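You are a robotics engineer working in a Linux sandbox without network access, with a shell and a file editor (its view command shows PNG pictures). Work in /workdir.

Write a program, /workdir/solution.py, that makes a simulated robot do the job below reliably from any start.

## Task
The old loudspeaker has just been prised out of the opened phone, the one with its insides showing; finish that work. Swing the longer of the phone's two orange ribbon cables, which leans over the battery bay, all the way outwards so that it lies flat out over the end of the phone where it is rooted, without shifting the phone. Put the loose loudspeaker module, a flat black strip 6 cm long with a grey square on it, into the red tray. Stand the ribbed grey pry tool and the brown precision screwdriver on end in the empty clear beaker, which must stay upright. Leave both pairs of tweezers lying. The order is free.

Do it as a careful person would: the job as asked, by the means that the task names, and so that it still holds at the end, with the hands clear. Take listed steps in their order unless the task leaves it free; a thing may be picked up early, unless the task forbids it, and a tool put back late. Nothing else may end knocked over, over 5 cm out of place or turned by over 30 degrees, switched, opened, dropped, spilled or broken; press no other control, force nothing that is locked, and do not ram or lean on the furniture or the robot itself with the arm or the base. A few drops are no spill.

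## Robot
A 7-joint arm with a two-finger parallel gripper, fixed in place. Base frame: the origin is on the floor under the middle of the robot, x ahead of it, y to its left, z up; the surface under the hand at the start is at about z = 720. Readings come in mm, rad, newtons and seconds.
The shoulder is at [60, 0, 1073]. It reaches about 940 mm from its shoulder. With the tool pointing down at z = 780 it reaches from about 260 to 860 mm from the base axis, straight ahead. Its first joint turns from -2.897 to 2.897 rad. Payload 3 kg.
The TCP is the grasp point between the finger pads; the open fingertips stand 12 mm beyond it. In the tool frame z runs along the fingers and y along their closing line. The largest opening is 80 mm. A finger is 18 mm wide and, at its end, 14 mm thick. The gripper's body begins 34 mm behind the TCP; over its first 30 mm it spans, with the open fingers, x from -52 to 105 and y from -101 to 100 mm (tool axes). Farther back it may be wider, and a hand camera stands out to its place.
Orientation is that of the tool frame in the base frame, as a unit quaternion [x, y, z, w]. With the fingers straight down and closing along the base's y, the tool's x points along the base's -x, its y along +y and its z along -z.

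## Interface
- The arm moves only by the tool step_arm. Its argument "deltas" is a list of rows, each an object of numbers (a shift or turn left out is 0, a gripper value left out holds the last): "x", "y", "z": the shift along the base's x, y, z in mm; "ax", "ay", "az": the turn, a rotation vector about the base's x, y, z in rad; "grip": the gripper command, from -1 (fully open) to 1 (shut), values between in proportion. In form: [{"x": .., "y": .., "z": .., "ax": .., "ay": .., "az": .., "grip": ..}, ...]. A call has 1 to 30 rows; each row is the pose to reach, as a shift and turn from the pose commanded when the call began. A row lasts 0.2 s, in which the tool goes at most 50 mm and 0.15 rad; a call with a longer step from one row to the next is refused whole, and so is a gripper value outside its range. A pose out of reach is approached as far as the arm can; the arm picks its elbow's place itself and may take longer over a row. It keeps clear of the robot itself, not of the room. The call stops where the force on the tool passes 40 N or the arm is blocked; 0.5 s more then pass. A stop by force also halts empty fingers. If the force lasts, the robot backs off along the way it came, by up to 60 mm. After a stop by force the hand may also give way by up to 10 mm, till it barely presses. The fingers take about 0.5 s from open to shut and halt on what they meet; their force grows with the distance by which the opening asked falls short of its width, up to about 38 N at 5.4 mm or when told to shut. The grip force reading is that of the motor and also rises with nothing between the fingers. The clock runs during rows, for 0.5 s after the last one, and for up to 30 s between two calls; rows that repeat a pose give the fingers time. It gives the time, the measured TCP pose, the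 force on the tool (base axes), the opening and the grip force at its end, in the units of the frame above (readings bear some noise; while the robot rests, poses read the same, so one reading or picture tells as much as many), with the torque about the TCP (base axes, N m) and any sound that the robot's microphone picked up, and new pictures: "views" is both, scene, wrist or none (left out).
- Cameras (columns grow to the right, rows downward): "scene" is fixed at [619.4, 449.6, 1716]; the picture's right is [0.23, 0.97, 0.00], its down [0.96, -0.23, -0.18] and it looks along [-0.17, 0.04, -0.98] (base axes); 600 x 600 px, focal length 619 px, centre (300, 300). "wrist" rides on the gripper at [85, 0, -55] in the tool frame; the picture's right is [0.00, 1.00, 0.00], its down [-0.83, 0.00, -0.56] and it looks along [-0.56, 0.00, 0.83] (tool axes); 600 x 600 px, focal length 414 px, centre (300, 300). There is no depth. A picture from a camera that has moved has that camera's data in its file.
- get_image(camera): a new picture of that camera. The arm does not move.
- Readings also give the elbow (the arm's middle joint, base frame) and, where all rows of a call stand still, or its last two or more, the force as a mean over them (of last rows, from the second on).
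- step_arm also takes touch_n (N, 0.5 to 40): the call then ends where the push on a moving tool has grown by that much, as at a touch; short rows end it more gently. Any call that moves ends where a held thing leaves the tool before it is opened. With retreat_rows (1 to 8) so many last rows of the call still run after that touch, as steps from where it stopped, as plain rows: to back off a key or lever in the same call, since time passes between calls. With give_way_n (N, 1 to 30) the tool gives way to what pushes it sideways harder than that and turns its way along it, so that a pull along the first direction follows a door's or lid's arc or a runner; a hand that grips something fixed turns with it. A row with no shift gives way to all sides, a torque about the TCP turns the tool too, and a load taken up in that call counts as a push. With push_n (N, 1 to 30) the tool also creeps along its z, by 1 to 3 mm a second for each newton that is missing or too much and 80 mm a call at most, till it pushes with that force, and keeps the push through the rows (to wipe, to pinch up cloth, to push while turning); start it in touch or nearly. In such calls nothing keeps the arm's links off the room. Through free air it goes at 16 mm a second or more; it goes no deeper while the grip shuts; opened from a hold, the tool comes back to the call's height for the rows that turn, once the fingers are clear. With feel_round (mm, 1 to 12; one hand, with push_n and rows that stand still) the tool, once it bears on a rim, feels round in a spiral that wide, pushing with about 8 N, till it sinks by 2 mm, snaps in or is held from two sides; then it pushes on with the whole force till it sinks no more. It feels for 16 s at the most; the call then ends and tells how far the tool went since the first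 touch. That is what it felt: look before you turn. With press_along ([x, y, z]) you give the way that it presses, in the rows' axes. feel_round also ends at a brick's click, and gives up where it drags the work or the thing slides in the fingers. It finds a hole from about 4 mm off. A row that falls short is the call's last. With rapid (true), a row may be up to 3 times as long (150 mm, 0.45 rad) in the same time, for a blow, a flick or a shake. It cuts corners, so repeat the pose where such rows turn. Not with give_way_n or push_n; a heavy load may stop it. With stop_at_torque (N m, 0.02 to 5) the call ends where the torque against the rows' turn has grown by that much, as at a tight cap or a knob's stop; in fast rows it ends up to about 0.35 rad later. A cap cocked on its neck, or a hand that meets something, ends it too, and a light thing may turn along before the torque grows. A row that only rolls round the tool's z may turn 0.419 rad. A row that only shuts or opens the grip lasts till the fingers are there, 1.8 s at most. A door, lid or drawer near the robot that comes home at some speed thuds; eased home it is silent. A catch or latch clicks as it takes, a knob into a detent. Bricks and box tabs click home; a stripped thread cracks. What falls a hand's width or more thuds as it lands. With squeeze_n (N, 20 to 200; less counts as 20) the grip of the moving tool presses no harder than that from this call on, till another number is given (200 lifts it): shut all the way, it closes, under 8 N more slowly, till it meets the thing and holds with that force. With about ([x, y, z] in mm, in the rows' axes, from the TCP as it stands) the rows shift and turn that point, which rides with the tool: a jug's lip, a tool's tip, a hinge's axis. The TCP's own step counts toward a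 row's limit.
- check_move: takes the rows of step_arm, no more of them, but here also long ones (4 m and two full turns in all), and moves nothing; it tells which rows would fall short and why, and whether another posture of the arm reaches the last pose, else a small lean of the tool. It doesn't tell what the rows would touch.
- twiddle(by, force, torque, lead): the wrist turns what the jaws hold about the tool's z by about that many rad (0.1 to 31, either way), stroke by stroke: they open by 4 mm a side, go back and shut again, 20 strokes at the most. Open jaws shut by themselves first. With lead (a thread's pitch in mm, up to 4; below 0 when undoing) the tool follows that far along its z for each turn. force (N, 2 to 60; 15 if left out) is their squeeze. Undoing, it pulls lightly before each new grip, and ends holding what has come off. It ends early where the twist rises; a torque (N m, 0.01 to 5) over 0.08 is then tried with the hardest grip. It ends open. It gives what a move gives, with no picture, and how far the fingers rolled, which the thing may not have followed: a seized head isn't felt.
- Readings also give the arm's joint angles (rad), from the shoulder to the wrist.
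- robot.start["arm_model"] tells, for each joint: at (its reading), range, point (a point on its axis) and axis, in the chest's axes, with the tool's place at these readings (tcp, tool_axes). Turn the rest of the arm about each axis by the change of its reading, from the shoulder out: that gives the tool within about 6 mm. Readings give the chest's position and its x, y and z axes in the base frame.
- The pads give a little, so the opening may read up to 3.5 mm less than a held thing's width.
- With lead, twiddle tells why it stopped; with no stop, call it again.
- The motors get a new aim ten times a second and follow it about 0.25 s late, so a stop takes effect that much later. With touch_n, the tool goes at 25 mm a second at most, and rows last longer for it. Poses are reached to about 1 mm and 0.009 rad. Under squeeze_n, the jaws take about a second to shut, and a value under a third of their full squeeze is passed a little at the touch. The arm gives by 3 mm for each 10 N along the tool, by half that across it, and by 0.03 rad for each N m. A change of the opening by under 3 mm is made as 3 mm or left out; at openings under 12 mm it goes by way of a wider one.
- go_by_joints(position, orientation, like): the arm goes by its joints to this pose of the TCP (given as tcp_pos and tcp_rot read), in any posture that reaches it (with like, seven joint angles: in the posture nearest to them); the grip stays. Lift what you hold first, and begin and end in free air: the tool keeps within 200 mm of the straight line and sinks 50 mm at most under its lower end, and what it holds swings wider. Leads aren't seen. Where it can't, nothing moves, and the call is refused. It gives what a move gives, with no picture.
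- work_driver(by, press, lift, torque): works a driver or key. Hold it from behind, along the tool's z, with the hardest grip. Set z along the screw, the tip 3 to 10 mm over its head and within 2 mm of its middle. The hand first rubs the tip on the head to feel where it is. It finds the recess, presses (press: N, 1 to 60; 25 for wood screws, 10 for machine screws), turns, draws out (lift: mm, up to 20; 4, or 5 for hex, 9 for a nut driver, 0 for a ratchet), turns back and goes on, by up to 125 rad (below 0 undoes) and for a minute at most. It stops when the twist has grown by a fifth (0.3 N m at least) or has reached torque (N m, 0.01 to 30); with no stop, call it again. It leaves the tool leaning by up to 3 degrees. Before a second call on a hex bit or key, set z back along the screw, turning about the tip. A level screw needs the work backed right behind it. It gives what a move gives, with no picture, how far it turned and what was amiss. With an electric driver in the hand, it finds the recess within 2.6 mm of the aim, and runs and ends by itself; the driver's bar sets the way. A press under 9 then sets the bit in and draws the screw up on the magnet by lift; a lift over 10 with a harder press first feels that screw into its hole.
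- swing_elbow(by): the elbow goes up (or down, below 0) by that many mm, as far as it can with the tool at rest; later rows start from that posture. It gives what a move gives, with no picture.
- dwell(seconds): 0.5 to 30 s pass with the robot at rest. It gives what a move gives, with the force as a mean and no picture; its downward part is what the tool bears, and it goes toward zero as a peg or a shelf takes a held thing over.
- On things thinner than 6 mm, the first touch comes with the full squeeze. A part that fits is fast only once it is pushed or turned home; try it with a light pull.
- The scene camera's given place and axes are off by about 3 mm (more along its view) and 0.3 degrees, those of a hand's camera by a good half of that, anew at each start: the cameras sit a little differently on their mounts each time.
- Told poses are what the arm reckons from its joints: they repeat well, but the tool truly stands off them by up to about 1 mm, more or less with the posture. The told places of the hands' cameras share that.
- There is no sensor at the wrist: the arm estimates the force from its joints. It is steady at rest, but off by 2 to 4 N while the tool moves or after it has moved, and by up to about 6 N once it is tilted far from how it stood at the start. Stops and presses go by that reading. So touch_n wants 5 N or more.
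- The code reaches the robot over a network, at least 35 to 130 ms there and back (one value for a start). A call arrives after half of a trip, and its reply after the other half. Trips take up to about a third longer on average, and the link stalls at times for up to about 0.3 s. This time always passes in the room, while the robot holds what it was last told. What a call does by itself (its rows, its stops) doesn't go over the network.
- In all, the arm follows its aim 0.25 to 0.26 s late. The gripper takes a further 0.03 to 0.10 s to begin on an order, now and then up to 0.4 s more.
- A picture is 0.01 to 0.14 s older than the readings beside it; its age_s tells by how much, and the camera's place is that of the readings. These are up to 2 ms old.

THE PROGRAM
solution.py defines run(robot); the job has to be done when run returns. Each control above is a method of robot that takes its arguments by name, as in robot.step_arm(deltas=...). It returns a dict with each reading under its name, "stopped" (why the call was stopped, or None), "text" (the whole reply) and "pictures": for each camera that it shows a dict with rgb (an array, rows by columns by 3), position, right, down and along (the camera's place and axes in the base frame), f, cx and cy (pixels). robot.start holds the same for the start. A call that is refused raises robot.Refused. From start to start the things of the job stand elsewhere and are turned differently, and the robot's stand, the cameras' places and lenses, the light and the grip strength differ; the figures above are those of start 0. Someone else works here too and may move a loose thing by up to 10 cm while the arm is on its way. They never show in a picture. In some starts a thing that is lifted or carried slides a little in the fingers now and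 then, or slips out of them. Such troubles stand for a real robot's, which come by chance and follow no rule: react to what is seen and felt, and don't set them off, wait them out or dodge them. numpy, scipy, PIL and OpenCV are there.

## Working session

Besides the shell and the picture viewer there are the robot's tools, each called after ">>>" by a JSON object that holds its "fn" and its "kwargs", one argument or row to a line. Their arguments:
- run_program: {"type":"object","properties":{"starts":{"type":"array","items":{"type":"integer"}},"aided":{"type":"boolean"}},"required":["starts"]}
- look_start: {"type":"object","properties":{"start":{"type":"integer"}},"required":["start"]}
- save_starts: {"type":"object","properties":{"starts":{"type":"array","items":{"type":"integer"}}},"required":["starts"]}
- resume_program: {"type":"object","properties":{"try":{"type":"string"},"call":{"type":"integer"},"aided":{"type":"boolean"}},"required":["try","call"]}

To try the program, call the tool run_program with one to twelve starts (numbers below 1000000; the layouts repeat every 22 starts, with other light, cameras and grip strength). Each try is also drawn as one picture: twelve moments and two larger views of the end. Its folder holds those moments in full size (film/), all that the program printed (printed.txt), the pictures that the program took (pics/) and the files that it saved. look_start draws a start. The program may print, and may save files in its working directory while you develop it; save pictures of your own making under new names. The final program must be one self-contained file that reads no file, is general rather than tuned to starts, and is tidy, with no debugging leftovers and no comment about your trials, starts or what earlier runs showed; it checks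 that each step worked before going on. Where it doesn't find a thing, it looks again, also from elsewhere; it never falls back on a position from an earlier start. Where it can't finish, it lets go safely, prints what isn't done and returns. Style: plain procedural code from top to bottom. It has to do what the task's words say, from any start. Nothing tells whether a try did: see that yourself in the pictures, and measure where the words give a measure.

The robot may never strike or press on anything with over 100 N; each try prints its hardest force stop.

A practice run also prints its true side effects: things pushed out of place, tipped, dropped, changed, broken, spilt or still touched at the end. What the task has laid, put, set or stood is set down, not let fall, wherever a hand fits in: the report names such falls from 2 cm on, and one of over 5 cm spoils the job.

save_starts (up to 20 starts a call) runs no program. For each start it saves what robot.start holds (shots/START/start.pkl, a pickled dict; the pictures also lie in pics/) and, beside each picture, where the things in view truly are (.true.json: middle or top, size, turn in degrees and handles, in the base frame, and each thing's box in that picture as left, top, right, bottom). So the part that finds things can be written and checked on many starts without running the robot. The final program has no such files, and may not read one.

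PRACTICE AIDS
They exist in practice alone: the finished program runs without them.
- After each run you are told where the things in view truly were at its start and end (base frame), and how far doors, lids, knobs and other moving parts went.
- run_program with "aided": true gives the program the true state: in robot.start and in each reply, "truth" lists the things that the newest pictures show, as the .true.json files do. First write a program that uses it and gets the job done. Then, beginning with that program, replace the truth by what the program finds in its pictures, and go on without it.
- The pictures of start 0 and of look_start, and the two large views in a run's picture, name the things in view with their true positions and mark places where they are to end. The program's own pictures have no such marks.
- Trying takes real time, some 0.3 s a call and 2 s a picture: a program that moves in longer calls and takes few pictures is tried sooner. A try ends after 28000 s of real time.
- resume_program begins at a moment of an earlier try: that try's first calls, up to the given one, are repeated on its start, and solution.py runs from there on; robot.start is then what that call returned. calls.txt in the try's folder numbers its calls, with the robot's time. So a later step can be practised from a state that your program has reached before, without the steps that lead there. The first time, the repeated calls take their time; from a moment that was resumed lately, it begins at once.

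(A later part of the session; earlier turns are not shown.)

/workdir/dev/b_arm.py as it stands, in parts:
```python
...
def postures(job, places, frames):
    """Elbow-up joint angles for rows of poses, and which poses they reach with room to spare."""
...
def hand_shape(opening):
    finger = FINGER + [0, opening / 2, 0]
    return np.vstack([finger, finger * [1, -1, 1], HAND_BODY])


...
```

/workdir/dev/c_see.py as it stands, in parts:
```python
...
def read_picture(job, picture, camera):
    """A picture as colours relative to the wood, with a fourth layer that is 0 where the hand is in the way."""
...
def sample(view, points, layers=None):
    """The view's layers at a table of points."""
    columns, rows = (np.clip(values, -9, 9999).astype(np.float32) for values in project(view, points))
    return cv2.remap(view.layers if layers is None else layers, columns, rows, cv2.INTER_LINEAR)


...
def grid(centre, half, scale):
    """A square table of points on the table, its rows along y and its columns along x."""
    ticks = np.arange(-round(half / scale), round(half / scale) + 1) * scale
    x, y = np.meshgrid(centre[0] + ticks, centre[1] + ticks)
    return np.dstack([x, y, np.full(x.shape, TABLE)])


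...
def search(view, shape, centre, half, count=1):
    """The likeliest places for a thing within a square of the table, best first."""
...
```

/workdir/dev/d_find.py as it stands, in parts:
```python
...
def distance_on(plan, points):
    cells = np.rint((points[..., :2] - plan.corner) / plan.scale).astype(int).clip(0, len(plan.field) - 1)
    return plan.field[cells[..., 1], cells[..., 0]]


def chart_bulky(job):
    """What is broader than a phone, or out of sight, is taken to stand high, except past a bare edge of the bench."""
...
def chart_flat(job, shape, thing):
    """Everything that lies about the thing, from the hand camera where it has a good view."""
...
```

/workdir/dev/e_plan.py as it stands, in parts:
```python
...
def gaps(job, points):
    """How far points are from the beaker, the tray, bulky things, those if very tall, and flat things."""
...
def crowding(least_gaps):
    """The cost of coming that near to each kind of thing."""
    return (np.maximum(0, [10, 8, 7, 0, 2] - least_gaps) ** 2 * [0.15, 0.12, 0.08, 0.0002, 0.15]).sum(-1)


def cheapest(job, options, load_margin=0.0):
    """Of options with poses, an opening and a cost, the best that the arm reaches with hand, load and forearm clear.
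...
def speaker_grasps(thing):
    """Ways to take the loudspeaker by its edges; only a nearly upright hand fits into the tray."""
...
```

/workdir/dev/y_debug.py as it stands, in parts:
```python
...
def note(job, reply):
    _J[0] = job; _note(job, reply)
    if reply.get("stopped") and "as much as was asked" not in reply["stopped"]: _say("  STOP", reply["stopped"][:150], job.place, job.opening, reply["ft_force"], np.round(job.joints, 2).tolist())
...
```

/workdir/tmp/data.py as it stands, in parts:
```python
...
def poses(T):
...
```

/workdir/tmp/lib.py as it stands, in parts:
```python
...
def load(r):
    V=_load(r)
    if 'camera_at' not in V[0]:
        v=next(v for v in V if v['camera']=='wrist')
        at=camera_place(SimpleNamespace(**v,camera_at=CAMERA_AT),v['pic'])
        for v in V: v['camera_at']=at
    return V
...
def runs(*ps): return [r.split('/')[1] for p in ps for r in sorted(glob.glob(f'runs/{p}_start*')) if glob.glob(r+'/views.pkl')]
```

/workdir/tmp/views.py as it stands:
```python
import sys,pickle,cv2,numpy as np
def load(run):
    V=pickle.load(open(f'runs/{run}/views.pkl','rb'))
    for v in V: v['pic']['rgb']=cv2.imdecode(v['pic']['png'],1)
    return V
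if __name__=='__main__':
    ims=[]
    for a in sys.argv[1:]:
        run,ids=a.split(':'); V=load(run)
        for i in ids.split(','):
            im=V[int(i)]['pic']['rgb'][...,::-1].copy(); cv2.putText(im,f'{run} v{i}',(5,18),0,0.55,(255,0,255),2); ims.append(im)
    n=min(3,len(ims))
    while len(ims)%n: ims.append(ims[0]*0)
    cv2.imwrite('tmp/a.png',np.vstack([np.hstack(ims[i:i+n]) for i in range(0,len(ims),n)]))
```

>>> {"fn": "resume_program", "kwargs": {
  "try": "029_start108",
  "call": 110
}}

```text
start 108: the program ran to its end; ended at 303 s after 10 calls; force stops 0; side effects: none; picture: runs/031_start108/film.png
truly, at the start (base frame, mm): wide orange flat cable middle [298.0, 369.0, 734.0], turned to 158.0 degrees (shut 0.0, open 180.0); old loudspeaker module middle [344.0, 486.0, 722.0], turned -45.0 degrees; red job tray middle [701.0, 542.0, 745.0], turned -141.0 degrees; ribbed pry tool middle [117.0, 521.0, 724.0], turned -144.0 degrees; clear water beaker middle [287.0, 806.0, 778.0], turned 28.0 degrees; precision screwdriver middle [173.0, 518.0, 726.0], turned 8.0 degrees; screen cleaner spray trigger middle [24.0, 767.0, 900.0], turned to -0.0 degrees (shut 0.0, open 20.0); perforated tweezer leaf middle [130.0, 494.0, 726.0], turned to 1.7 degrees (shut 0.0, open 2.0); perforated tweezers middle [120.0, 492.0, 723.0], turned -168.0 degrees; fine tweezers middle [154.0, 472.0, 724.0], turned 46.0 degrees; old blue toothbrush middle [66.0, 566.0, 727.0], turned -45.0 degrees; fine tweezer leaf middle [154.0, 462.0, 724.0], turned to 8.2 degrees (shut 0.0, open 8.0); wide cable plug middle [262.0, 408.0, 764.0], turned to -11.0 degrees (shut -25.0, open 1.0); sim eject pin middle [184.0, 546.0, 720.0], turned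 -45.0 degrees; navy tin lid middle [152.0, 624.0, 736.0], turned -45.0 degrees; swivel cap middle [231.0, 526.0, 728.0], turned to 0.0 degrees (shut 0.0, open 360.0)
truly, at the end (base frame, mm): wide orange flat cable middle [325.0, 348.0, 727.0], turned to 0.4 degrees (shut 0.0, open 180.0); old loudspeaker module middle [683.0, 528.0, 726.0], turned -51.0 degrees; red job tray middle [701.0, 542.0, 745.0], turned -141.0 degrees; ribbed pry tool middle [72.0, 415.0, 724.0], turned 141.0 degrees; clear water beaker middle [287.0, 806.0, 778.0], turned 28.0 degrees; precision screwdriver middle [297.0, 810.0, 776.0], turned 21.0 degrees; fine tweezers middle [154.0, 471.0, 724.0], turned 44.0 degrees; fine tweezer leaf middle [154.0, 461.0, 724.0], turned to 8.2 degrees (shut 0.0, open 8.0); perforated tweezer leaf middle [131.0, 496.0, 723.0], turned to 1.7 degrees (shut 0.0, open 2.0); perforated tweezers middle [122.0, 495.0, 721.0], turned -170.0 degrees; old blue toothbrush middle [66.0, 566.0, 727.0], turned -45.0 degrees; opened phone middle [256.0, 375.0, 724.0], turned -47.0 degrees; sim eject pin middle [184.0, 546.0, 720.0], turned -45.0 degrees; short brown flat cable middle [257.0, 338.0, 723.0], turned to -0.0 degrees (shut 0.0, open 100.0); black pry card middle [146.0, 617.0, 720.0], turned -45.0 degrees; navy tin lid middle [152.0, 624.0, 736.0], turned -45.0 degrees
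truly, parts that move: wide orange flat cable turns from 0 (shut) to 180 (open) degrees: 158 at the start, 0.4 to 158 on the way, 0.4 at the end; screen cleaner spray trigger turns from 0 (shut) to 20 (open) degrees: -0 at the start, -0 to -0 on the way, -0 at the end; perforated tweezer leaf turns from 0 (shut) to 2 (open) degrees: 1.7 at the start, 1.7 to 1.7 on the way, 1.7 at the end; fine tweezer leaf turns from 0 (shut) to 8 (open) degrees: 8.2 at the start, 8.2 to 8.2 on the way, 8.2 at the end; wide cable plug turns from -25 (shut) to 1 (open) degrees: -11 at the start, -25 to 1 on the way, 1 at the end; swivel cap turns from 0 (shut) to 360 (open) degrees: 0 at the start, -0.5 to 12.6 on the way, 0.2 at the end; wide cable middle turns from -25 (shut) to 1 (open) degrees: -7.1 at the start, -25 to -4.3 on the way, -4.3 at the end; short brown flat cable turns from 0 (shut) to 100 (open) degrees: -0 at the start, -0 to -0 on the way, -0 at the end
{'tcp_pos': [81.4, 405.4, 767.0], 'tcp_rot': [0.332, 0.94, 0.068, 0.023], 'joint angles': [1.958, 0.394, -0.243, 2.676, 0.681, -0.019, 1.735], 'opening': 20.7, 'elbow': [5.1, 188.9, 1334.1], 'stopped': None}
clock: 298.2
tcp_pos: [81.4, 405.4, 767.0]
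tcp_rot: [0.332, 0.94, 0.068, 0.023]
ft_force: [-0.9, -1.3, -1.8]
wrist_torque: [0.26, -0.13, -0.01]
opening: 20.7
grasp_force: 0.1
joint angles: [1.958, 0.394, -0.243, 2.676, 0.681, -0.019, 1.735]
elbow: [5.1, 188.9, 1334.1]
joints allow a turn about the tool's z of: [0.524, -6.283]
chest position: [0.1, -0.0, 1073.0]
chest axes: [[1.0, 0.0, 0.0], [0.0, 1.0, 0.0], [0.0, 0.0, 1.0]]
30 every row is in reach
60 every row is in reach
100 would fall short: row 1 (row 1: joint 1, 7 at its end (1 is at the shoulder); short by 14.0 mm and 0.0 rad; another posture of the arm reaches the last pose)
150 would fall short: row 1 (row 1: joint 1, 7 at its end (1 is at the shoulder); short by 64.0 mm and 0.0 rad; another posture of the arm reaches the last pose)
200 would fall short: row 1 (row 1: joint 1, 7 at its end (1 is at the shoulder); short by 114.0 mm and 0.0 rad; another posture of the arm reaches the last pose)
[81.6, 405.1, 826.7] [0.332, 0.941, 0.067, 0.023] [2.505, 0.225, -0.836, 2.751, 0.457, 0.152, 1.92] [-4.0, 122.8, 1369.1] None
[82.3, 405.6, 852.0] [0.332, 0.941, 0.067, 0.023] [2.848, 0.148, -1.237, 2.775, 0.216, 0.216, 2.093] [12.1, 95.9, 1381.9] None
[82.2, 405.7, 852.0] [0.332, 0.941, 0.067, 0.023] [2.848, 0.148, -1.236, 2.773, 0.218, 0.216, 2.091] [12.1, 95.9, 1381.9] None
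[81.8, 406.8, 853.0] [0.332, 0.941, 0.067, 0.023] [2.861, 0.148, -1.248, 2.772, 0.218, 0.222, 2.091] [12.1, 94.9, 1382.1] None
```

```bash
cd /workdir && cat > solution.py <<'E'
import numpy as np
def run(robot):
    def show(t,r): print(t,r["clock"],r["tcp_pos"],r["tcp_rot"],r["joint angles"],r["elbow"],r["stopped"])
    r=robot.step_arm(deltas=[{"z":30*k} for k in range(1,6)]); show("rise",r)
    try:
        r=robot.swing_elbow(by=150); show("swing",r); print(r["text"][:200])
    except robot.Refused as e: print("refused",e)
    r=robot.step_arm(deltas=[{"z":30*k} for k in range(1,4)]); show("rise",r)
    r=robot.step_arm(deltas=[{"z":-30*k} for k in range(1,3)]); show("sink",r)
    p=np.array(r["tcp_pos"])+[0,0,90]
    try:
        r=robot.go_by_joints(position=p.tolist(),orientation=r["tcp_rot"],like=[1.5,0.1,0,2.7,0.3,0.3,1.7]); show("joints",r)
    except robot.Refused as e: print("refused",e)
E
```

```text
(no output)
```

>>> {"fn": "resume_program", "kwargs": {
  "try": "029_start108",
  "call": 110
}}

```text
start 108: the program ran to its end; ended at 302 s after 5 calls; force stops 0; side effects: none; picture: runs/032_start108/film.png
truly, at the start (base frame, mm): wide orange flat cable middle [298.0, 369.0, 734.0], turned to 158.0 degrees (shut 0.0, open 180.0); old loudspeaker module middle [344.0, 486.0, 722.0], turned -45.0 degrees; red job tray middle [701.0, 542.0, 745.0], turned -141.0 degrees; ribbed pry tool middle [117.0, 521.0, 724.0], turned -144.0 degrees; clear water beaker middle [287.0, 806.0, 778.0], turned 28.0 degrees; precision screwdriver middle [173.0, 518.0, 726.0], turned 8.0 degrees; screen cleaner spray trigger middle [24.0, 767.0, 900.0], turned to -0.0 degrees (shut 0.0, open 20.0); perforated tweezer leaf middle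 [130.0, 494.0, 726.0], turned to 1.7 degrees (shut 0.0, open 2.0); perforated tweezers middle [120.0, 492.0, 723.0], turned -168.0 degrees; fine tweezers middle [154.0, 472.0, 724.0], turned 46.0 degrees; old blue toothbrush middle [66.0, 566.0, 727.0], turned -45.0 degrees; fine tweezer leaf middle [154.0, 462.0, 724.0], turned to 8.2 degrees (shut 0.0, open 8.0); wide cable plug middle [262.0, 408.0, 764.0], turned to -11.0 degrees (shut -25.0, open 1.0); sim eject pin middle [184.0, 546.0, 720.0], turned -45.0 degrees; navy tin lid middle [152.0, 624.0, 736.0], turned -45.0 degrees; swivel cap middle [231.0, 526.0, 728.0], turned to 0.0 degrees (shut 0.0, open 360.0)
truly, at the end (base frame, mm): wide orange flat cable middle [325.0, 348.0, 727.0], turned to 0.4 degrees (shut 0.0, open 180.0); old loudspeaker module middle [683.0, 528.0, 726.0], turned -51.0 degrees; red job tray middle [701.0, 542.0, 745.0], turned -141.0 degrees; ribbed pry tool middle [72.0, 415.0, 724.0], turned 141.0 degrees; clear water beaker middle [287.0, 806.0, 778.0], turned 28.0 degrees; precision screwdriver middle [297.0, 810.0, 776.0], turned 21.0 degrees; fine tweezer leaf middle [154.0, 461.0, 724.0], turned to 8.2 degrees (shut 0.0, open 8.0); fine tweezers middle [154.0, 471.0, 724.0], turned 44.0 degrees; perforated tweezer leaf middle [131.0, 496.0, 723.0], turned to 1.7 degrees (shut 0.0, open 2.0); perforated tweezers middle [122.0, 495.0, 721.0], turned -170.0 degrees; tiny black screw middle [203.0, 480.0, 721.0], turned 82.0 degrees; old blue toothbrush middle [66.0, 566.0, 727.0], turned -45.0 degrees; opened phone middle [256.0, 375.0, 724.0], turned -47.0 degrees; sim eject pin middle [184.0, 546.0, 720.0], turned -45.0 degrees; short brown flat cable middle [257.0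, 338.0, 723.0], turned to -0.0 degrees (shut 0.0, open 100.0); black pry card middle [146.0, 617.0, 720.0], turned -45.0 degrees
truly, parts that move: wide orange flat cable turns from 0 (shut) to 180 (open) degrees: 158 at the start, 0.4 to 158 on the way, 0.4 at the end; screen cleaner spray trigger turns from 0 (shut) to 20 (open) degrees: -0 at the start, -0 to -0 on the way, -0 at the end; perforated tweezer leaf turns from 0 (shut) to 2 (open) degrees: 1.7 at the start, 1.7 to 1.7 on the way, 1.7 at the end; fine tweezer leaf turns from 0 (shut) to 8 (open) degrees: 8.2 at the start, 8.2 to 8.2 on the way, 8.2 at the end; wide cable plug turns from -25 (shut) to 1 (open) degrees: -11 at the start, -11 to -11 on the way, -11 at the end; swivel cap turns from 0 (shut) to 360 (open) degrees: 0 at the start, 0 to 0 on the way, 0 at the end; short brown flat cable turns from 0 (shut) to 100 (open) degrees: -0 at the start, -0 to -0 on the way, -0 at the end
rise 299.4 [81.5, 405.0, 851.4] [0.332, 0.941, 0.067, 0.023] [2.848, 0.15, -1.232, 2.775, 0.229, 0.215, 2.084] [11.1, 96.0, 1381.0] None
swing 300.2 [81.8, 405.3, 851.4] [0.332, 0.941, 0.067, 0.023] [2.847, 0.152, -1.23, 2.775, 0.23, 0.215, 2.082] [11.1, 96.0, 1381.0] None
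clock: 300.2
tcp_pos: [81.8, 405.3, 851.4]
tcp_rot: [0.332, 0.941, 0.067, 0.023]
ft_force: [-1.9, 0.7, -3.5]
wrist_torque: [0.02, -0.23, 0.03]
opening: 20.7
grasp_force: 0.1
joint angles: [2.847, 0.15
rise 301.0 [81.5, 406.3, 852.4] [0.332, 0.941, 0.067, 0.023] [2.857, 0.15, -1.241, 2.772, 0.225, 0.22, 2.087] [11.1, 96.0, 1381.0] None
sink 302.0 [82.6, 407.1, 792.0] [0.332, 0.941, 0.068, 0.023] [2.258, 0.349, -0.524, 2.683, 0.794, 0.087, 1.66] [-19.0, 161.1, 1346.2] None
refused it found no way there; nothing moved
```

```bash
cd /workdir && cat > solution.py <<'E'
import numpy as np, itertools
from scipy.spatial.transform import Rotation as R
def run(robot):
    def show(t,r): print(t,r["clock"],r["tcp_pos"],r["tcp_rot"],r["joint angles"],r["elbow"],r["stopped"])
    def rows(r,lean,shift,spin,up,n=6):
        p=np.array(r["tcp_pos"]); o=np.array([p[0]-60,p[1],0]); o/=np.linalg.norm(o)
        v=(R.from_rotvec(np.cross(o,[0,0,1])*lean)*R.from_rotvec([0,0,spin])).as_rotvec(); d=o*shift+[0,0,up]
        return [dict(zip(("x","y","z","ax","ay","az"),map(float,np.r_[d,v]*k/n))) for k in range(1,n+1)]
    def table(r,up):
        for lean,shift,spin in itertools.product((0,0.3,-0.3),(0,60,120),(0,-0.7,0.7)):
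            c=robot.check_move(deltas=rows(r,lean,shift,spin,up)); t=c["text"]
            print(lean,shift,spin,"OK" if "every row" in t else t[17:75],end=" | " if spin<=0 else "\n")
        print(list(c))
    table(robot.start,150)
    r=robot.step_arm(deltas=[{"z":30*k} for k in range(1,6)]); show("rise",r)
    table(r,65)
    r=robot.step_arm(deltas=rows(r,0,80,0,65)); show("out",r)
E
```

```text
(no output)
```

>>> {"fn": "resume_program", "kwargs": {
  "try": "029_start108",
  "call": 110
}}

```text
start 108: the program ran to its end; ended at 303 s after 56 calls; force stops 0; side effects: none; picture: runs/033_start108/film.png
truly, at the start (base frame, mm): wide orange flat cable middle [298.0, 369.0, 734.0], turned to 158.0 degrees (shut 0.0, open 180.0); old loudspeaker module middle [344.0, 486.0, 722.0], turned -45.0 degrees; red job tray middle [701.0, 542.0, 745.0], turned -141.0 degrees; ribbed pry tool middle [117.0, 521.0, 724.0], turned -144.0 degrees; clear water beaker middle [287.0, 806.0, 778.0], turned 28.0 degrees; precision screwdriver middle [173.0, 518.0, 726.0], turned 8.0 degrees; screen cleaner spray trigger middle [24.0, 767.0, 900.0], turned to -0.0 degrees (shut 0.0, open 20.0); perforated tweezer leaf middle [130.0, 494.0, 726.0], turned to 1.7 degrees (shut 0.0, open 2.0); perforated tweezers middle [120.0, 492.0, 723.0], turned -168.0 degrees; fine tweezers middle [154.0, 472.0, 724.0], turned 46.0 degrees; old blue toothbrush middle [66.0, 566.0, 727.0], turned -45.0 degrees; fine tweezer leaf middle [154.0, 462.0, 724.0], turned to 8.2 degrees (shut 0.0, open 8.0); wide cable plug middle [262.0, 408.0, 764.0], turned to -11.0 degrees (shut -25.0, open 1.0); sim eject pin middle [184.0, 546.0, 720.0], turned -45.0 degrees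; navy tin lid middle [152.0, 624.0, 736.0], turned -45.0 degrees; swivel cap middle [231.0, 526.0, 728.0], turned to 0.0 degrees (shut 0.0, open 360.0)
truly, at the end (base frame, mm): wide orange flat cable middle [325.0, 348.0, 727.0], turned to 0.4 degrees (shut 0.0, open 180.0); old loudspeaker module middle [683.0, 528.0, 726.0], turned -51.0 degrees; red job tray middle [701.0, 542.0, 745.0], turned -141.0 degrees; ribbed pry tool middle [72.0, 415.0, 724.0], turned 141.0 degrees; clear water beaker middle [287.0, 806.0, 778.0], turned 28.0 degrees; precision screwdriver middle [297.0, 810.0, 776.0], turned 21.0 degrees; fine tweezers middle [154.0, 471.0, 724.0], turned 44.0 degrees; fine tweezer leaf middle [154.0, 461.0, 724.0], turned to 8.2 degrees (shut 0.0, open 8.0); perforated tweezer leaf middle [131.0, 496.0, 723.0], turned to 1.7 degrees (shut 0.0, open 2.0); perforated tweezers middle [122.0, 495.0, 721.0], turned -170.0 degrees; old blue toothbrush middle [66.0, 566.0, 727.0], turned -45.0 degrees; sim eject pin middle [184.0, 546.0, 720.0], turned -45.0 degrees; opened phone middle [256.0, 375.0, 724.0], turned -47.0 degrees; short brown flat cable middle [257.0, 338.0, 723.0], turned to -0.0 degrees (shut 0.0, open 100.0); black pry card middle [146.0, 617.0, 720.0], turned -45.0 degrees; navy tin lid middle [152.0, 624.0, 736.0], turned -45.0 degrees
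truly, parts that move: wide orange flat cable turns from 0 (shut) to 180 (open) degrees: 158 at the start, 0.4 to 158 on the way, 0.4 at the end; screen cleaner spray trigger turns from 0 (shut) to 20 (open) degrees: -0 at the start, -0 to -0 on the way, -0 at the end; perforated tweezer leaf turns from 0 (shut) to 2 (open) degrees: 1.7 at the start, 1.7 to 1.7 on the way, 1.7 at the end; fine tweezer leaf turns from 0 (shut) to 8 (open) degrees: 8.2 at the start, 8.2 to 8.2 on the way, 8.2 at the end; wide cable plug turns from -25 (shut) to 1 (open) degrees: -11 at the start, -11 to -11 on the way, -11 at the end; swivel cap turns from 0 (shut) to 360 (open) degrees: 0 at the start, 0 to 0 on the way, 0 at the end; short brown flat cable turns from 0 (shut) to 100 (open) degrees: -0 at the start, -0 to -0 on the way, -0 at the end
d (1 is at the shoulder
0.3 60 0  row 6 (row 6: joint 1, 7 at its end (1 is at the shoulder | 0.3 60 -0.7  row 5, 6 (row 5: joint 1, 7 at its end (1 is at the shoul | 0.3 60 0.7 OK
0.3 120 0 OK | 0.3 120 -0.7  row 4, 5, 6 (row 4: the arm would meet the robot's body;  | 0.3 120 0.7 OK
-0.3 0 0  row 4, 5, 6 (row 4: joint 1, 7 at its end (1 is at the sh | -0.3 0 -0.7  row 3, 4, 5, 6 (row 3: joint 7 at its end (1 is at the sh | -0.3 0 0.7 OK
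-0.3 60 0 OK | -0.3 60 -0.7  row 2, 3, 4, 5, 6 (row 2: the arm would meet the robot's  | -0.3 60 0.7 OK
-0.3 120 0 OK | -0.3 120 -0.7  row 2, 3, 4, 5, 6 (row 2: the arm would meet the robot's  | -0.3 120 0.7 OK
['stopped', 'text', 'every row is in reach', 'pictures']
rise 300.8 [81.9, 405.9, 851.8] [0.332, 0.941, 0.067, 0.023] [2.845, 0.152, -1.229, 2.772, 0.227, 0.216, 2.086] [11.0, 95.8, 1381.1] None
0 0 0  row 1, 2, 3, 4, 5, 6 (row 1: joint 1, 7 at its end (1 is  | 0 0 -0.7  row 1, 2, 3, 4, 5, 6 (row 1: joint 1, 7 at its end (1 is  | 0 0 0.7  row 1, 2, 3, 4, 5, 6 (row 1: joint 1, 7 at its end (1 is 
0 60 0  row 1, 2, 3, 4, 5, 6 (row 1: joint 1, 7 at its end (1 is  | 0 60 -0.7  row 1, 2, 3, 4, 5, 6 (row 1: joint 1, 7 at its end (1 is  | 0 60 0.7 OK
0 120 0 OK | 0 120 -0.7  row 1, 2, 3, 4, 5, 6 (row 1: joint 1, 7 at its end (1 is  | 0 120 0.7 OK
0.3 0 0  row 1, 2, 3, 4, 5, 6 (row 1: joint 1, 7 at its end (1 is  | 0.3 0 -0.7  row 1, 2, 3, 4, 5, 6 (row 1: joint 1, 7 at its end (1 is  | 0.3 0 0.7  row 1, 2, 3, 4, 5, 6 (row 1: joint 1, 7 at its end (1 is 
0.3 60 0  row 1, 2, 3, 4, 5, 6 (row 1: joint 1, 7 at its end (1 is  | 0.3 60 -0.7  row 1, 2, 3, 4, 5, 6 (row 1: joint 1, 7 at its end (1 is  | 0.3 60 0.7  row 4 (row 4: joint 1, 7 at its end (1 is at the shoulder
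0.3 120 0 OK | 0.3 120 -0.7  row 2, 3, 4, 5, 6 (row 2: joint 1, 7 at its end (1 is at  | 0.3 120 0.7 OK
-0.3 0 0  row 1, 2, 3, 4, 5, 6 (row 1: joint 1, 7 at its end (1 is  | -0.3 0 -0.7  row 1, 2, 3, 4, 5, 6 (row 1: joint 1, 7 at its end (1 is  | -0.3 0 0.7  row 1, 2 (row 1: joint 1, 7 at its end (1 is at the shoul
-0.3 60 0  row 1, 2, 3 (row 1: joint 1, 7 at its end (1 is at the sh | -0.3 60 -0.7  row 1, 2, 3, 4, 5, 6 (row 1: joint 1, 7 at its end (1 is  | -0.3 60 0.7 OK
-0.3 120 0 OK | -0.3 120 -0.7  row 1, 2, 3, 4, 5, 6 (row 1: joint 1, 7 at its end (1 is  | -0.3 120 0.7 OK
['stopped', 'text', 'every row is in reach', 'pictures']
out 303.2 [83.2, 420.4, 860.8] [0.332, 0.941, 0.067, 0.023] [2.852, 0.155, -1.248, 2.73, 0.215, 0.26, 2.089] [11.0, 95.8, 1381.1] None
```

```bash
cd /workdir && cat > tmp/fold.py <<'E'
exec(open('tmp/lib.py').read())
import re
st=pickle.load(open('shots/0/start.pkl','rb'))
model={k:np.array(v,float) for k,v in st['arm_model'].items()}; chest=np.array(st['chest position'],float)
job=SimpleNamespace(model=model,chest=chest,shoulder=chest+model['point'][1])
for r in runs('011','012','015','017','028','030'):
    V=pickle.load(open(f'runs/{r}/views.pkl','rb'))
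    W=[v for v in V if v['camera']=='wrist']
    P=np.array([v['place'] for v in W]); Fr=np.array([v['frame'] for v in W])
    low=P[:,2]<830
    P2=P.copy(); P2[low,2]=915
    q,ok=postures(job,P2,Fr); 
    rad=np.linalg.norm((P-207*Fr[:,:,2]-job.shoulder)[:,:2],axis=1)
    k=np.flatnonzero(low)[q[low,3].argmax()]; k2=np.flatnonzero(~low)[q[~low,3].argmax()]
    print(r,'low q4 %.2f rad %.0f q1 %.1f q7 %.1f'%(q[k,3],rad[k],q[k,0],q[k,6]),'| look q4 %.2f rad %.0f'%(q[k2,3],rad[k2]))
f=Rotation.from_quat([0.332, 0.94, 0.068, 0.023]).as_matrix()
P=np.array([[81.4,405.4,z] for z in (737,767,850,915)]); print(postures(job,P,np.array([f]*4)), np.linalg.norm((P-207*f[:,2]-job.shoulder)[:,:2],axis=1))
E
python3 tmp/fold.py | awk '$4>2.45 || NF<10'; sed -n 28,60p runs/029_start103/calls.txt | tr '\n' ';'; for i in 033 037 053 057 073 077; do cat runs/029_start103/pics/${i}_wrist.json; echo; done
```

```text
011_start10 low q4 2.58 rad 368 q1 0.9 q7 0.8 | look q4 2.20 rad 550
011_start12 low q4 2.50 rad 452 q1 -0.2 q7 -3.5 | look q4 2.17 rad 559
011_start14 low q4 2.55 rad 393 q1 1.0 q7 0.9 | look q4 2.06 rad 586
012_start12 low q4 2.61 rad 395 q1 0.8 q7 0.8 | look q4 2.33 rad 514
012_start20 low q4 2.75 rad 353 q1 1.2 q7 0.8 | look q4 2.49 rad 465
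012_start5 low q4 2.58 rad 444 q1 1.0 q7 0.8 | look q4 2.67 rad 408
012_start9 low q4 2.76 rad 303 q1 0.2 q7 0.7 | look q4 2.36 rad 505
015_start23 low q4 2.51 rad 396 q1 0.1 q7 0.8 | look q4 2.39 rad 487
015_start25 low q4 2.54 rad 454 q1 0.9 q7 -3.0 | look q4 2.59 rad 432
015_start26 low q4 2.46 rad 403 q1 0.9 q7 0.8 | look q4 2.12 rad 573
017_start45 low q4 2.73 rad 371 q1 -0.3 q7 0.6 | look q4 2.78 rad 374
017_start46 low q4 2.77 rad 359 q1 -0.4 q7 -3.5 | look q4 2.23 rad 542
017_start47 low q4 2.63 rad 361 q1 0.8 q7 0.8 | look q4 2.44 rad 481
017_start48 low q4 2.49 rad 450 q1 -0.2 q7 -3.5 | look q4 2.04 rad 593
017_start49 low q4 2.55 rad 451 q1 0.9 q7 0.9 | look q4 2.58 rad 436
017_start51 low q4 2.61 rad 353 q1 1.0 q7 0.8 | look q4 2.16 rad 562
028_start52 low q4 2.52 rad 446 q1 -0.2 q7 -3.5 | look q4 1.95 rad 615
028_start56 low q4 2.54 rad 439 q1 -0.3 q7 -3.5 | look q4 2.19 rad 554
028_start57 low q4 2.59 rad 391 q1 0.9 q7 1.1 | look q4 2.79 rad 369
028_start58 low q4 2.59 rad 408 q1 0.9 q7 0.8 | look q4 2.52 rad 456
030_start103 low q4 2.76 rad 332 q1 0.2 q7 0.8 | look q4 2.76 rad 379
030_start108 low q4 2.78 rad 346 q1 1.3 q7 0.9 | look q4 2.55 rad 449
(array([[ 1.77,  0.49, -0.11,  2.67,  0.39, -0.12,  1.96],
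       [ 1.89,  0.38, -0.23,  2.7 ,  0.43, -0.04,  1.94],
28 84.8 s step_arm;29 87.5 s step_arm;30 88.9 s step_arm;31 90.1 s step_arm;32 91.6 s step_arm;33 93.2 s step_arm;34 96.2 s step_arm;35 96.2 s get_image;36 105.4 s step_arm;37 105.4 s get_image;38 110.3 s step_arm;39 110.3 s get_image;40 117.9 s step_arm;41 123.3 s step_arm;42 123.3 s get_image;43 124.2 s step_arm;44 126.9 s step_arm;45 128.2 s step_arm;46 129.3 s step_arm;47 130.5 s step_arm;48 132.1 s step_arm;49 133.7 s step_arm;50 137.4 s step_arm;51 137.4 s get_image;52 146.6 s step_arm;53 146.7 s get_image;54 152.0 s step_arm;55 152.1 s get_image;56 160.2 s step_arm;57 165.4 s step_arm;58 165.4 s get_image;59 166.3 s step_arm;60 169.0 s step_arm;{"position": [602.6, -4.3, 986.7], "right": [-0.6199, 0.7847, -0.0073], "down": [0.7493, 0.5946, 0.2913], "along": [0.2329, 0.175, -0.9566], "f": 414.5, "cx": 300.0, "cy": 300.0, "age_s": 0.024}
{"position": [602.7, -16.5, 847.4], "right": [-0.7093, 0.7049, 0.0001], "down": [0.5833, 0.5868, 0.5617], "along": [0.3958, 0.3985, -0.8274], "f": 414.5, "cx": 300.0, "cy": 300.0, "age_s": 0.018}
{"position": [707.9, -66.8, 987.4], "right": [-0.9911, 0.1328, 0.0056], "down": [0.1287, 0.9489, 0.2881], "along": [0.0329, 0.2862, -0.9576], "f": 414.5, "cx": 300.0, "cy": 300.0, "age_s": 0.03}
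{"position": [654.4, 19.0, 862.5], "right": [0.7296, 0.6839, 0.0001], "down": [0.6236, -0.6655, 0.4103], "along": [0.2807, -0.2992, -0.912], "f": 414.5, "cx": 300.0, "cy": 300.0, "age_s": 0.028}
{"position": [707.9, -66.0, 986.8], "right": [-0.9915, 0.1306, -0.0029], "down": [0.1241, 0.9481, 0.293], "along": [0.0409, 0.2901, -0.9561], "f": 414.5, "cx": 300.0, "cy": 300.0, "age_s": 0.016}
{"position": [656.5, 16.1, 855.7], "right": [0.7302, 0.6832, -0.0003], "down": [0.5963, -0.6371, 0.4884], "along": [0.3335, -0.3569, -0.8727], "f": 414.5, "cx": 300.0, "cy": 300.0, "age_s": 0.032}
```

```bash
cd /workdir && sed -n 58,66p runs/029_start103/calls.txt | tr '\n' ';'; cat > solution.py <<'E'
import numpy as np
def run(robot):
    def show(t,r): print(t,r["clock"],r["tcp_pos"],r["tcp_rot"],r["opening"],r["grasp_force"],r["ft_force"],r["stopped"],[(t["centre"],t.get("yaw"),t.get("size")) for t in r.get("truth") or [] if "speaker mod" in t["name"]])
    show("start",robot.start)
    show("pic",robot.step_arm(deltas=[{}],views="wrist"))
    for o in (66,62,58,54,48,0):
        show(o,robot.step_arm(deltas=[{"grip":1-o/40}]*2,views="wrist"))
E
```

```text
58 165.4 s get_image;59 166.3 s step_arm;60 169.0 s step_arm;61 170.6 s step_arm;62 171.8 s step_arm;63 172.9 s step_arm;64 174.5 s step_arm;65 176.1 s step_arm;66 179.6 s step_arm;
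```

>>> {"fn": "resume_program", "kwargs": {
  "try": "029_start103",
  "call": 61,
  "aided": true
}}

```text
start 103: the program ran to its end; ended at 178 s after 7 calls; force stops 0; side effects: none; picture: runs/034_start103/film.png
truly, at the start (base frame, mm): wide orange flat cable middle [545.0, 91.0, 734.0], turned to 158.0 degrees (shut 0.0, open 180.0); old loudspeaker module middle [663.0, 45.0, 722.0], turned -135.0 degrees; red job tray middle [612.0, -145.0, 745.0], turned -135.0 degrees; ribbed pry tool middle [697.0, 272.0, 724.0], turned 126.0 degrees; clear water beaker middle [925.0, 64.0, 778.0], turned 136.0 degrees; precision screwdriver middle [694.0, 216.0, 726.0], turned -82.0 degrees; wide cable plug middle [585.0, 127.0, 764.0], turned to -11.0 degrees (shut -25.0, open 1.0); wide cable middle middle [566.0, 110.0, 747.0], turned to -7.1 degrees (shut -25.0, open 1.0); short brown flat cable middle [514.0, 131.0, 723.0], turned to -0.0 degrees (shut 0.0, open 100.0); old phone battery middle [489.0, -17.0, 722.0], turned 179.0 degrees; opened phone middle [551.0, 132.0, 724.0], turned -137.0 degrees; old phone battery lead middle [541.0, 4.0, 723.0], turned to -0.1 degrees (shut -10.0, open 170.0); old phone battery pull tab middle [490.0, -57.0, 722.0], turned to -9.0 degrees (shut -9.0, open 180.0); front camera module middle [591.0, 54.0, 722.0], turned -102.0 degrees
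truly, at the end (base frame, mm): old loudspeaker module middle [711.0, -41.0, 722.0], turned -137.0 degrees; red job tray middle [603.0, -153.0, 745.0], turned -135.0 degrees; ribbed pry tool middle [697.0, 272.0, 724.0], turned 126.0 degrees; clear water beaker middle [925.0, 64.0, 778.0], turned 136.0 degrees; precision screwdriver middle [694.0, 216.0, 726.0], turned -82.0 degrees; teal phone middle [831.0, -138.0, 724.0], turned -139.0 degrees; old phone battery lead middle [541.0, 4.0, 723.0], turned to -0.1 degrees (shut -10.0, open 170.0); white pry card middle [730.0, 137.0, 720.0], turned -135.0 degrees; red phone middle [909.0, -60.0, 724.0], turned -127.0 degrees; swivel cap middle [703.0, 158.0, 728.0], turned to 0.0 degrees (shut 0.0, open 360.0); old phone battery pull tab middle [490.0, -57.0, 722.0], turned to -9.0 degrees (shut -9.0, open 180.0); old phone battery middle [489.0, -17.0, 722.0], turned 179.0 degrees; blue flux box middle [817.0, 165.0, 750.0], turned -91.0 degrees; opened phone middle [551.0, 132.0, 724.0], turned -137.0 degrees; sim eject pin middle [723.0, 204.0, 720.0], turned -135.0 degrees; short brown flat cable middle [514.0, 131.0, 723.0], turned to -0.0 degrees (shut 0.0, open 100.0)
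truly, parts that move: wide orange flat cable turns from 0 (shut) to 180 (open) degrees: 158 at the start, 0.6 to 158 on the way, 0.6 at the end; wide cable plug turns from -25 (shut) to 1 (open) degrees: -11 at the start, -25 to -7.5 on the way, -7.5 at the end; wide cable middle turns from -25 (shut) to 1 (open) degrees: -7.1 at the start, -25 to -0.5 on the way, -0.5 at the end; short brown flat cable turns from 0 (shut) to 100 (open) degrees: -0 at the start, -0 to -0 on the way, -0 at the end; old phone battery lead turns from -10 (shut) to 170 (open) degrees: -0.1 at the start, -0.1 to -0.1 on the way, -0.1 at the end; old phone battery pull tab turns from -9 (shut) to 180 (open) degrees: -9 at the start, -9 to -9 on the way, -9 at the end; brackets drawer slides from 0 (shut) to 105 (open) mm: 0 at the start, 0 to 0 on the way, 0 at the end; alcohol pump dish slides from 0 (shut) to 4 (open) mm: -0 at the start, -0 to -0 on the way, -0 at the end
start 170.6 [711.2, -43.1, 737.3] [0.397, 0.917, 0.017, -0.04] 35.0 0.1 [-0.7, 0.5, 1.5] stopped in row 5: the force on the tool changed by as much as was asked; the commanded pose now lies on the row's line, as far along as the tool got [([711.0, -41.0, 722.0], -137.0, [21.0, 59.0, 3.0])]
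pic 171.4 [711.3, -43.3, 737.4] [0.397, 0.917, 0.018, -0.04] 35.0 0.1 [-0.8, 0.6, 1.4] None [([711.0, -41.0, 722.0], -137.0, [21.0, 59.0, 3.0])]
66 172.6 [711.3, -43.3, 737.4] [0.397, 0.917, 0.017, -0.04] 66.0 0.0 [-0.8, 0.2, 1.6] None [([711.0, -41.0, 722.0], -137.0, [21.0, 59.0, 3.0])]
62 173.7 [711.3, -43.3, 737.4] [0.397, 0.917, 0.018, -0.04] 62.0 0.2 [-1.0, 0.2, 1.6] None [([711.0, -41.0, 722.0], -137.0, [21.0, 59.0, 3.0])]
58 174.7 [711.3, -43.3, 737.4] [0.397, 0.917, 0.018, -0.04] 58.0 0.2 [-0.9, 0.4, 1.6] None [([711.0, -41.0, 722.0], -137.0, [21.0, 59.0, 3.0])]
54 175.9 [711.3, -43.2, 737.4] [0.397, 0.917, 0.018, -0.04] 54.0 0.0 [-1.0, 0.1, 1.5] None [([711.0, -41.0, 722.0], -137.0, [21.0, 59.0, 3.0])]
48 177.1 [711.3, -43.3, 737.4] [0.397, 0.917, 0.018, -0.04] 48.0 0.1 [-0.6, 0.3, 1.6] None [([711.0, -41.0, 722.0], -137.0, [21.0, 59.0, 3.0])]
0 178.4 [711.3, -43.3, 737.4] [0.397, 0.917, 0.018, -0.04] 0.0 21.9 [-0.8, 0.3, 1.6] None [([711.0, -41.0, 722.0], -137.0, [21.0, 59.0, 3.0])]
```

```bash
cd /workdir && cat >> tmp/lib.py <<'E'
import json
def newjob():
    st=pickle.load(open('shots/0/start.pkl','rb'))
    model={k:np.array(v,float) for k,v in st['arm_model'].items()}; chest=np.array(st['chest position'],float)
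    job=SimpleNamespace(model=model,chest=chest,shoulder=chest+model['point'][1],scene_shift=np.zeros(3),camera_at=CAMERA_AT,load=np.zeros((0,3)),width=0.0,hints={},stood={},tried=np.zeros((0,3)),doubted=[],attempt=0)
    note(job,st); return job
def saved(job,run,name,opening=22.0):
    p=json.load(open(f'runs/{run}/pics/{name}.json')); p['rgb']=cv2.imread(f'runs/{run}/pics/{name}.png')[...,::-1].copy()
    cam=name.split('_')[1]
    if cam=='wrist':
        own=np.array([[0,1,0],np.cross(CAMERA_ALONG,[0,1,0]),CAMERA_ALONG]); job.frame=np.array([p['right'],p['down'],p['along']]).T@own
        job.place=np.array(p['position'])-job.frame@CAMERA_AT; job.opening=opening
    else:
        eye,s=np.array(p['position']),np.array(p['along']); job.middle=eye+s*(TABLE-eye[2])/s[2]
    return read_picture(job,p,cam)
E
cat > tmp/dbg103.py <<'E'
exec(open('tmp/lib.py').read())
job=newjob(); R='029_start103'
job.scene=saved(job,R,'048_scene')
job.beaker=search(job.scene,BEAKER,job.middle,BENCH)[0]; job.phone=search(job.scene,PHONE,job.middle,BENCH)[0]
job.tray=search(saved(job,R,'051_wrist'),TRAY,np.array([612,-145,720.]),130)[0]
job.bulky=chart_bulky(job)
job.view=saved(job,R,'053_wrist'); t=search(job.view,SPEAKER,np.array([711,-41,720.]),130)[0]
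print(job.tray,t)
job.flat=chart_flat(job,SPEAKER,t)
opts=speaker_grasps(t)
for w in (21,59):
    L=[]
    for o in opts:
        if o.width!=w: continue
        p,f=o.poses[0]; g=gaps(job,p+hand_shape(o.opening)@f.T).min(0)
        L.append((o.cost+crowding(g),o.cost,g,p,f[:,2],o))
    L.sort(key=lambda x:x[0])
    for l in L[:4]: print(w,'%.1f %.1f'%l[:2],l[2],l[3],l[4],postures(job,l[3][None],l[5].poses[0][1][None]))
o=cheapest(job,opts); print(o.width,o.cost,o.poses[0][0])
pts=grid(t.place,250,1.0); im=sample(job.scene,pts,cv2.imread(f'runs/{R}/pics/048_scene.png'))
im[np.abs(distance_on(job.bulky,pts))<2.6]=(255,0,255); im[np.abs(distance_on(job.flat,pts))<1.6]=(0,255,0)
cv2.imwrite('tmp/a.png',im[::-1])
E
python3 tmp/dbg103.py
```

```text
namespace(place=array([ 611.32, -147.57,  720.  ]), heading=np.float64(2.3620392710827387), score=np.float32(0.9440843)) namespace(place=array([710.75, -43.78, 720.  ]), heading=np.float64(5.461723197602901), score=np.float32(0.90757596))
21 11.8 0.6 [98.26 -1.69 24.69 16.01 53.23] [716.61 -50.07 733.38] [ 0.12 -0.13 -0.98] (array([[-0.06,  0.83, -0.02,  1.8 , -0.28,  0.39,  1.  ]]), array([ True]))
21 11.9 0.6 [ 98.26  -1.69  20.66 -21.51  58.25] [716.61 -50.07 733.38] [ 0.12 -0.13 -0.98] (array([[-0.06,  0.83, -0.02,  1.8 , -0.28,  0.39, -2.14]]), array([ True]))
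21 12.1 0.2 [99.28 -1.96 26.9  16.01 58.74] [710.31 -43.31 732.74] [ 0.06 -0.06 -1.  ] (array([[-0.06,  0.83, -0.01,  1.79, -0.12,  0.46,  0.87]]), array([ True]))
21 12.1 0.4 [97.13 -1.89 19.96  9.01 59.44] [715.08 -48.43 732.74] [ 0.06 -0.06 -1.  ] (array([[-0.06,  0.84, -0.01,  1.77, -0.12,  0.47,  0.86]]), array([ True]))
59 19.6 1.7 [165.57   9.05  -7.91 -20.16  25.46] [712.36 -42.28 734.35] [ 0.25  0.23 -0.94] (array([[-0.11,  0.82,  0.06,  1.84,  0.73,  0.32, -1.5 ]]), array([ True]))
59 19.9 2.7 [180.3   -3.97   7.07   7.07  20.63] [708.65 -45.73 734.62] [ 0.56  0.52 -0.64] (array([[-0.52,  0.89,  0.41,  1.83,  1.57,  0.42,  0.59]]), array([ True]))
59 20.2 1.9 [171.56   3.85  -7.22 -14.58  25.36] [711.88 -42.73 734.68] [ 0.31  0.29 -0.91] (array([[-0.12,  0.82,  0.07,  1.84,  0.97,  0.32, -1.73]]), array([ True]))
59 20.7 2.6 [169.85  -3.97   3.54   3.54  23.61] [709.22 -45.2  734.85] [ 0.52  0.48 -0.71] (array([[-0.47,  0.87,  0.39,  1.83,  1.48,  0.35,  0.72]]), array([ True]))
21.0 0.5579999999999992 [716.61 -50.07 733.38]
```

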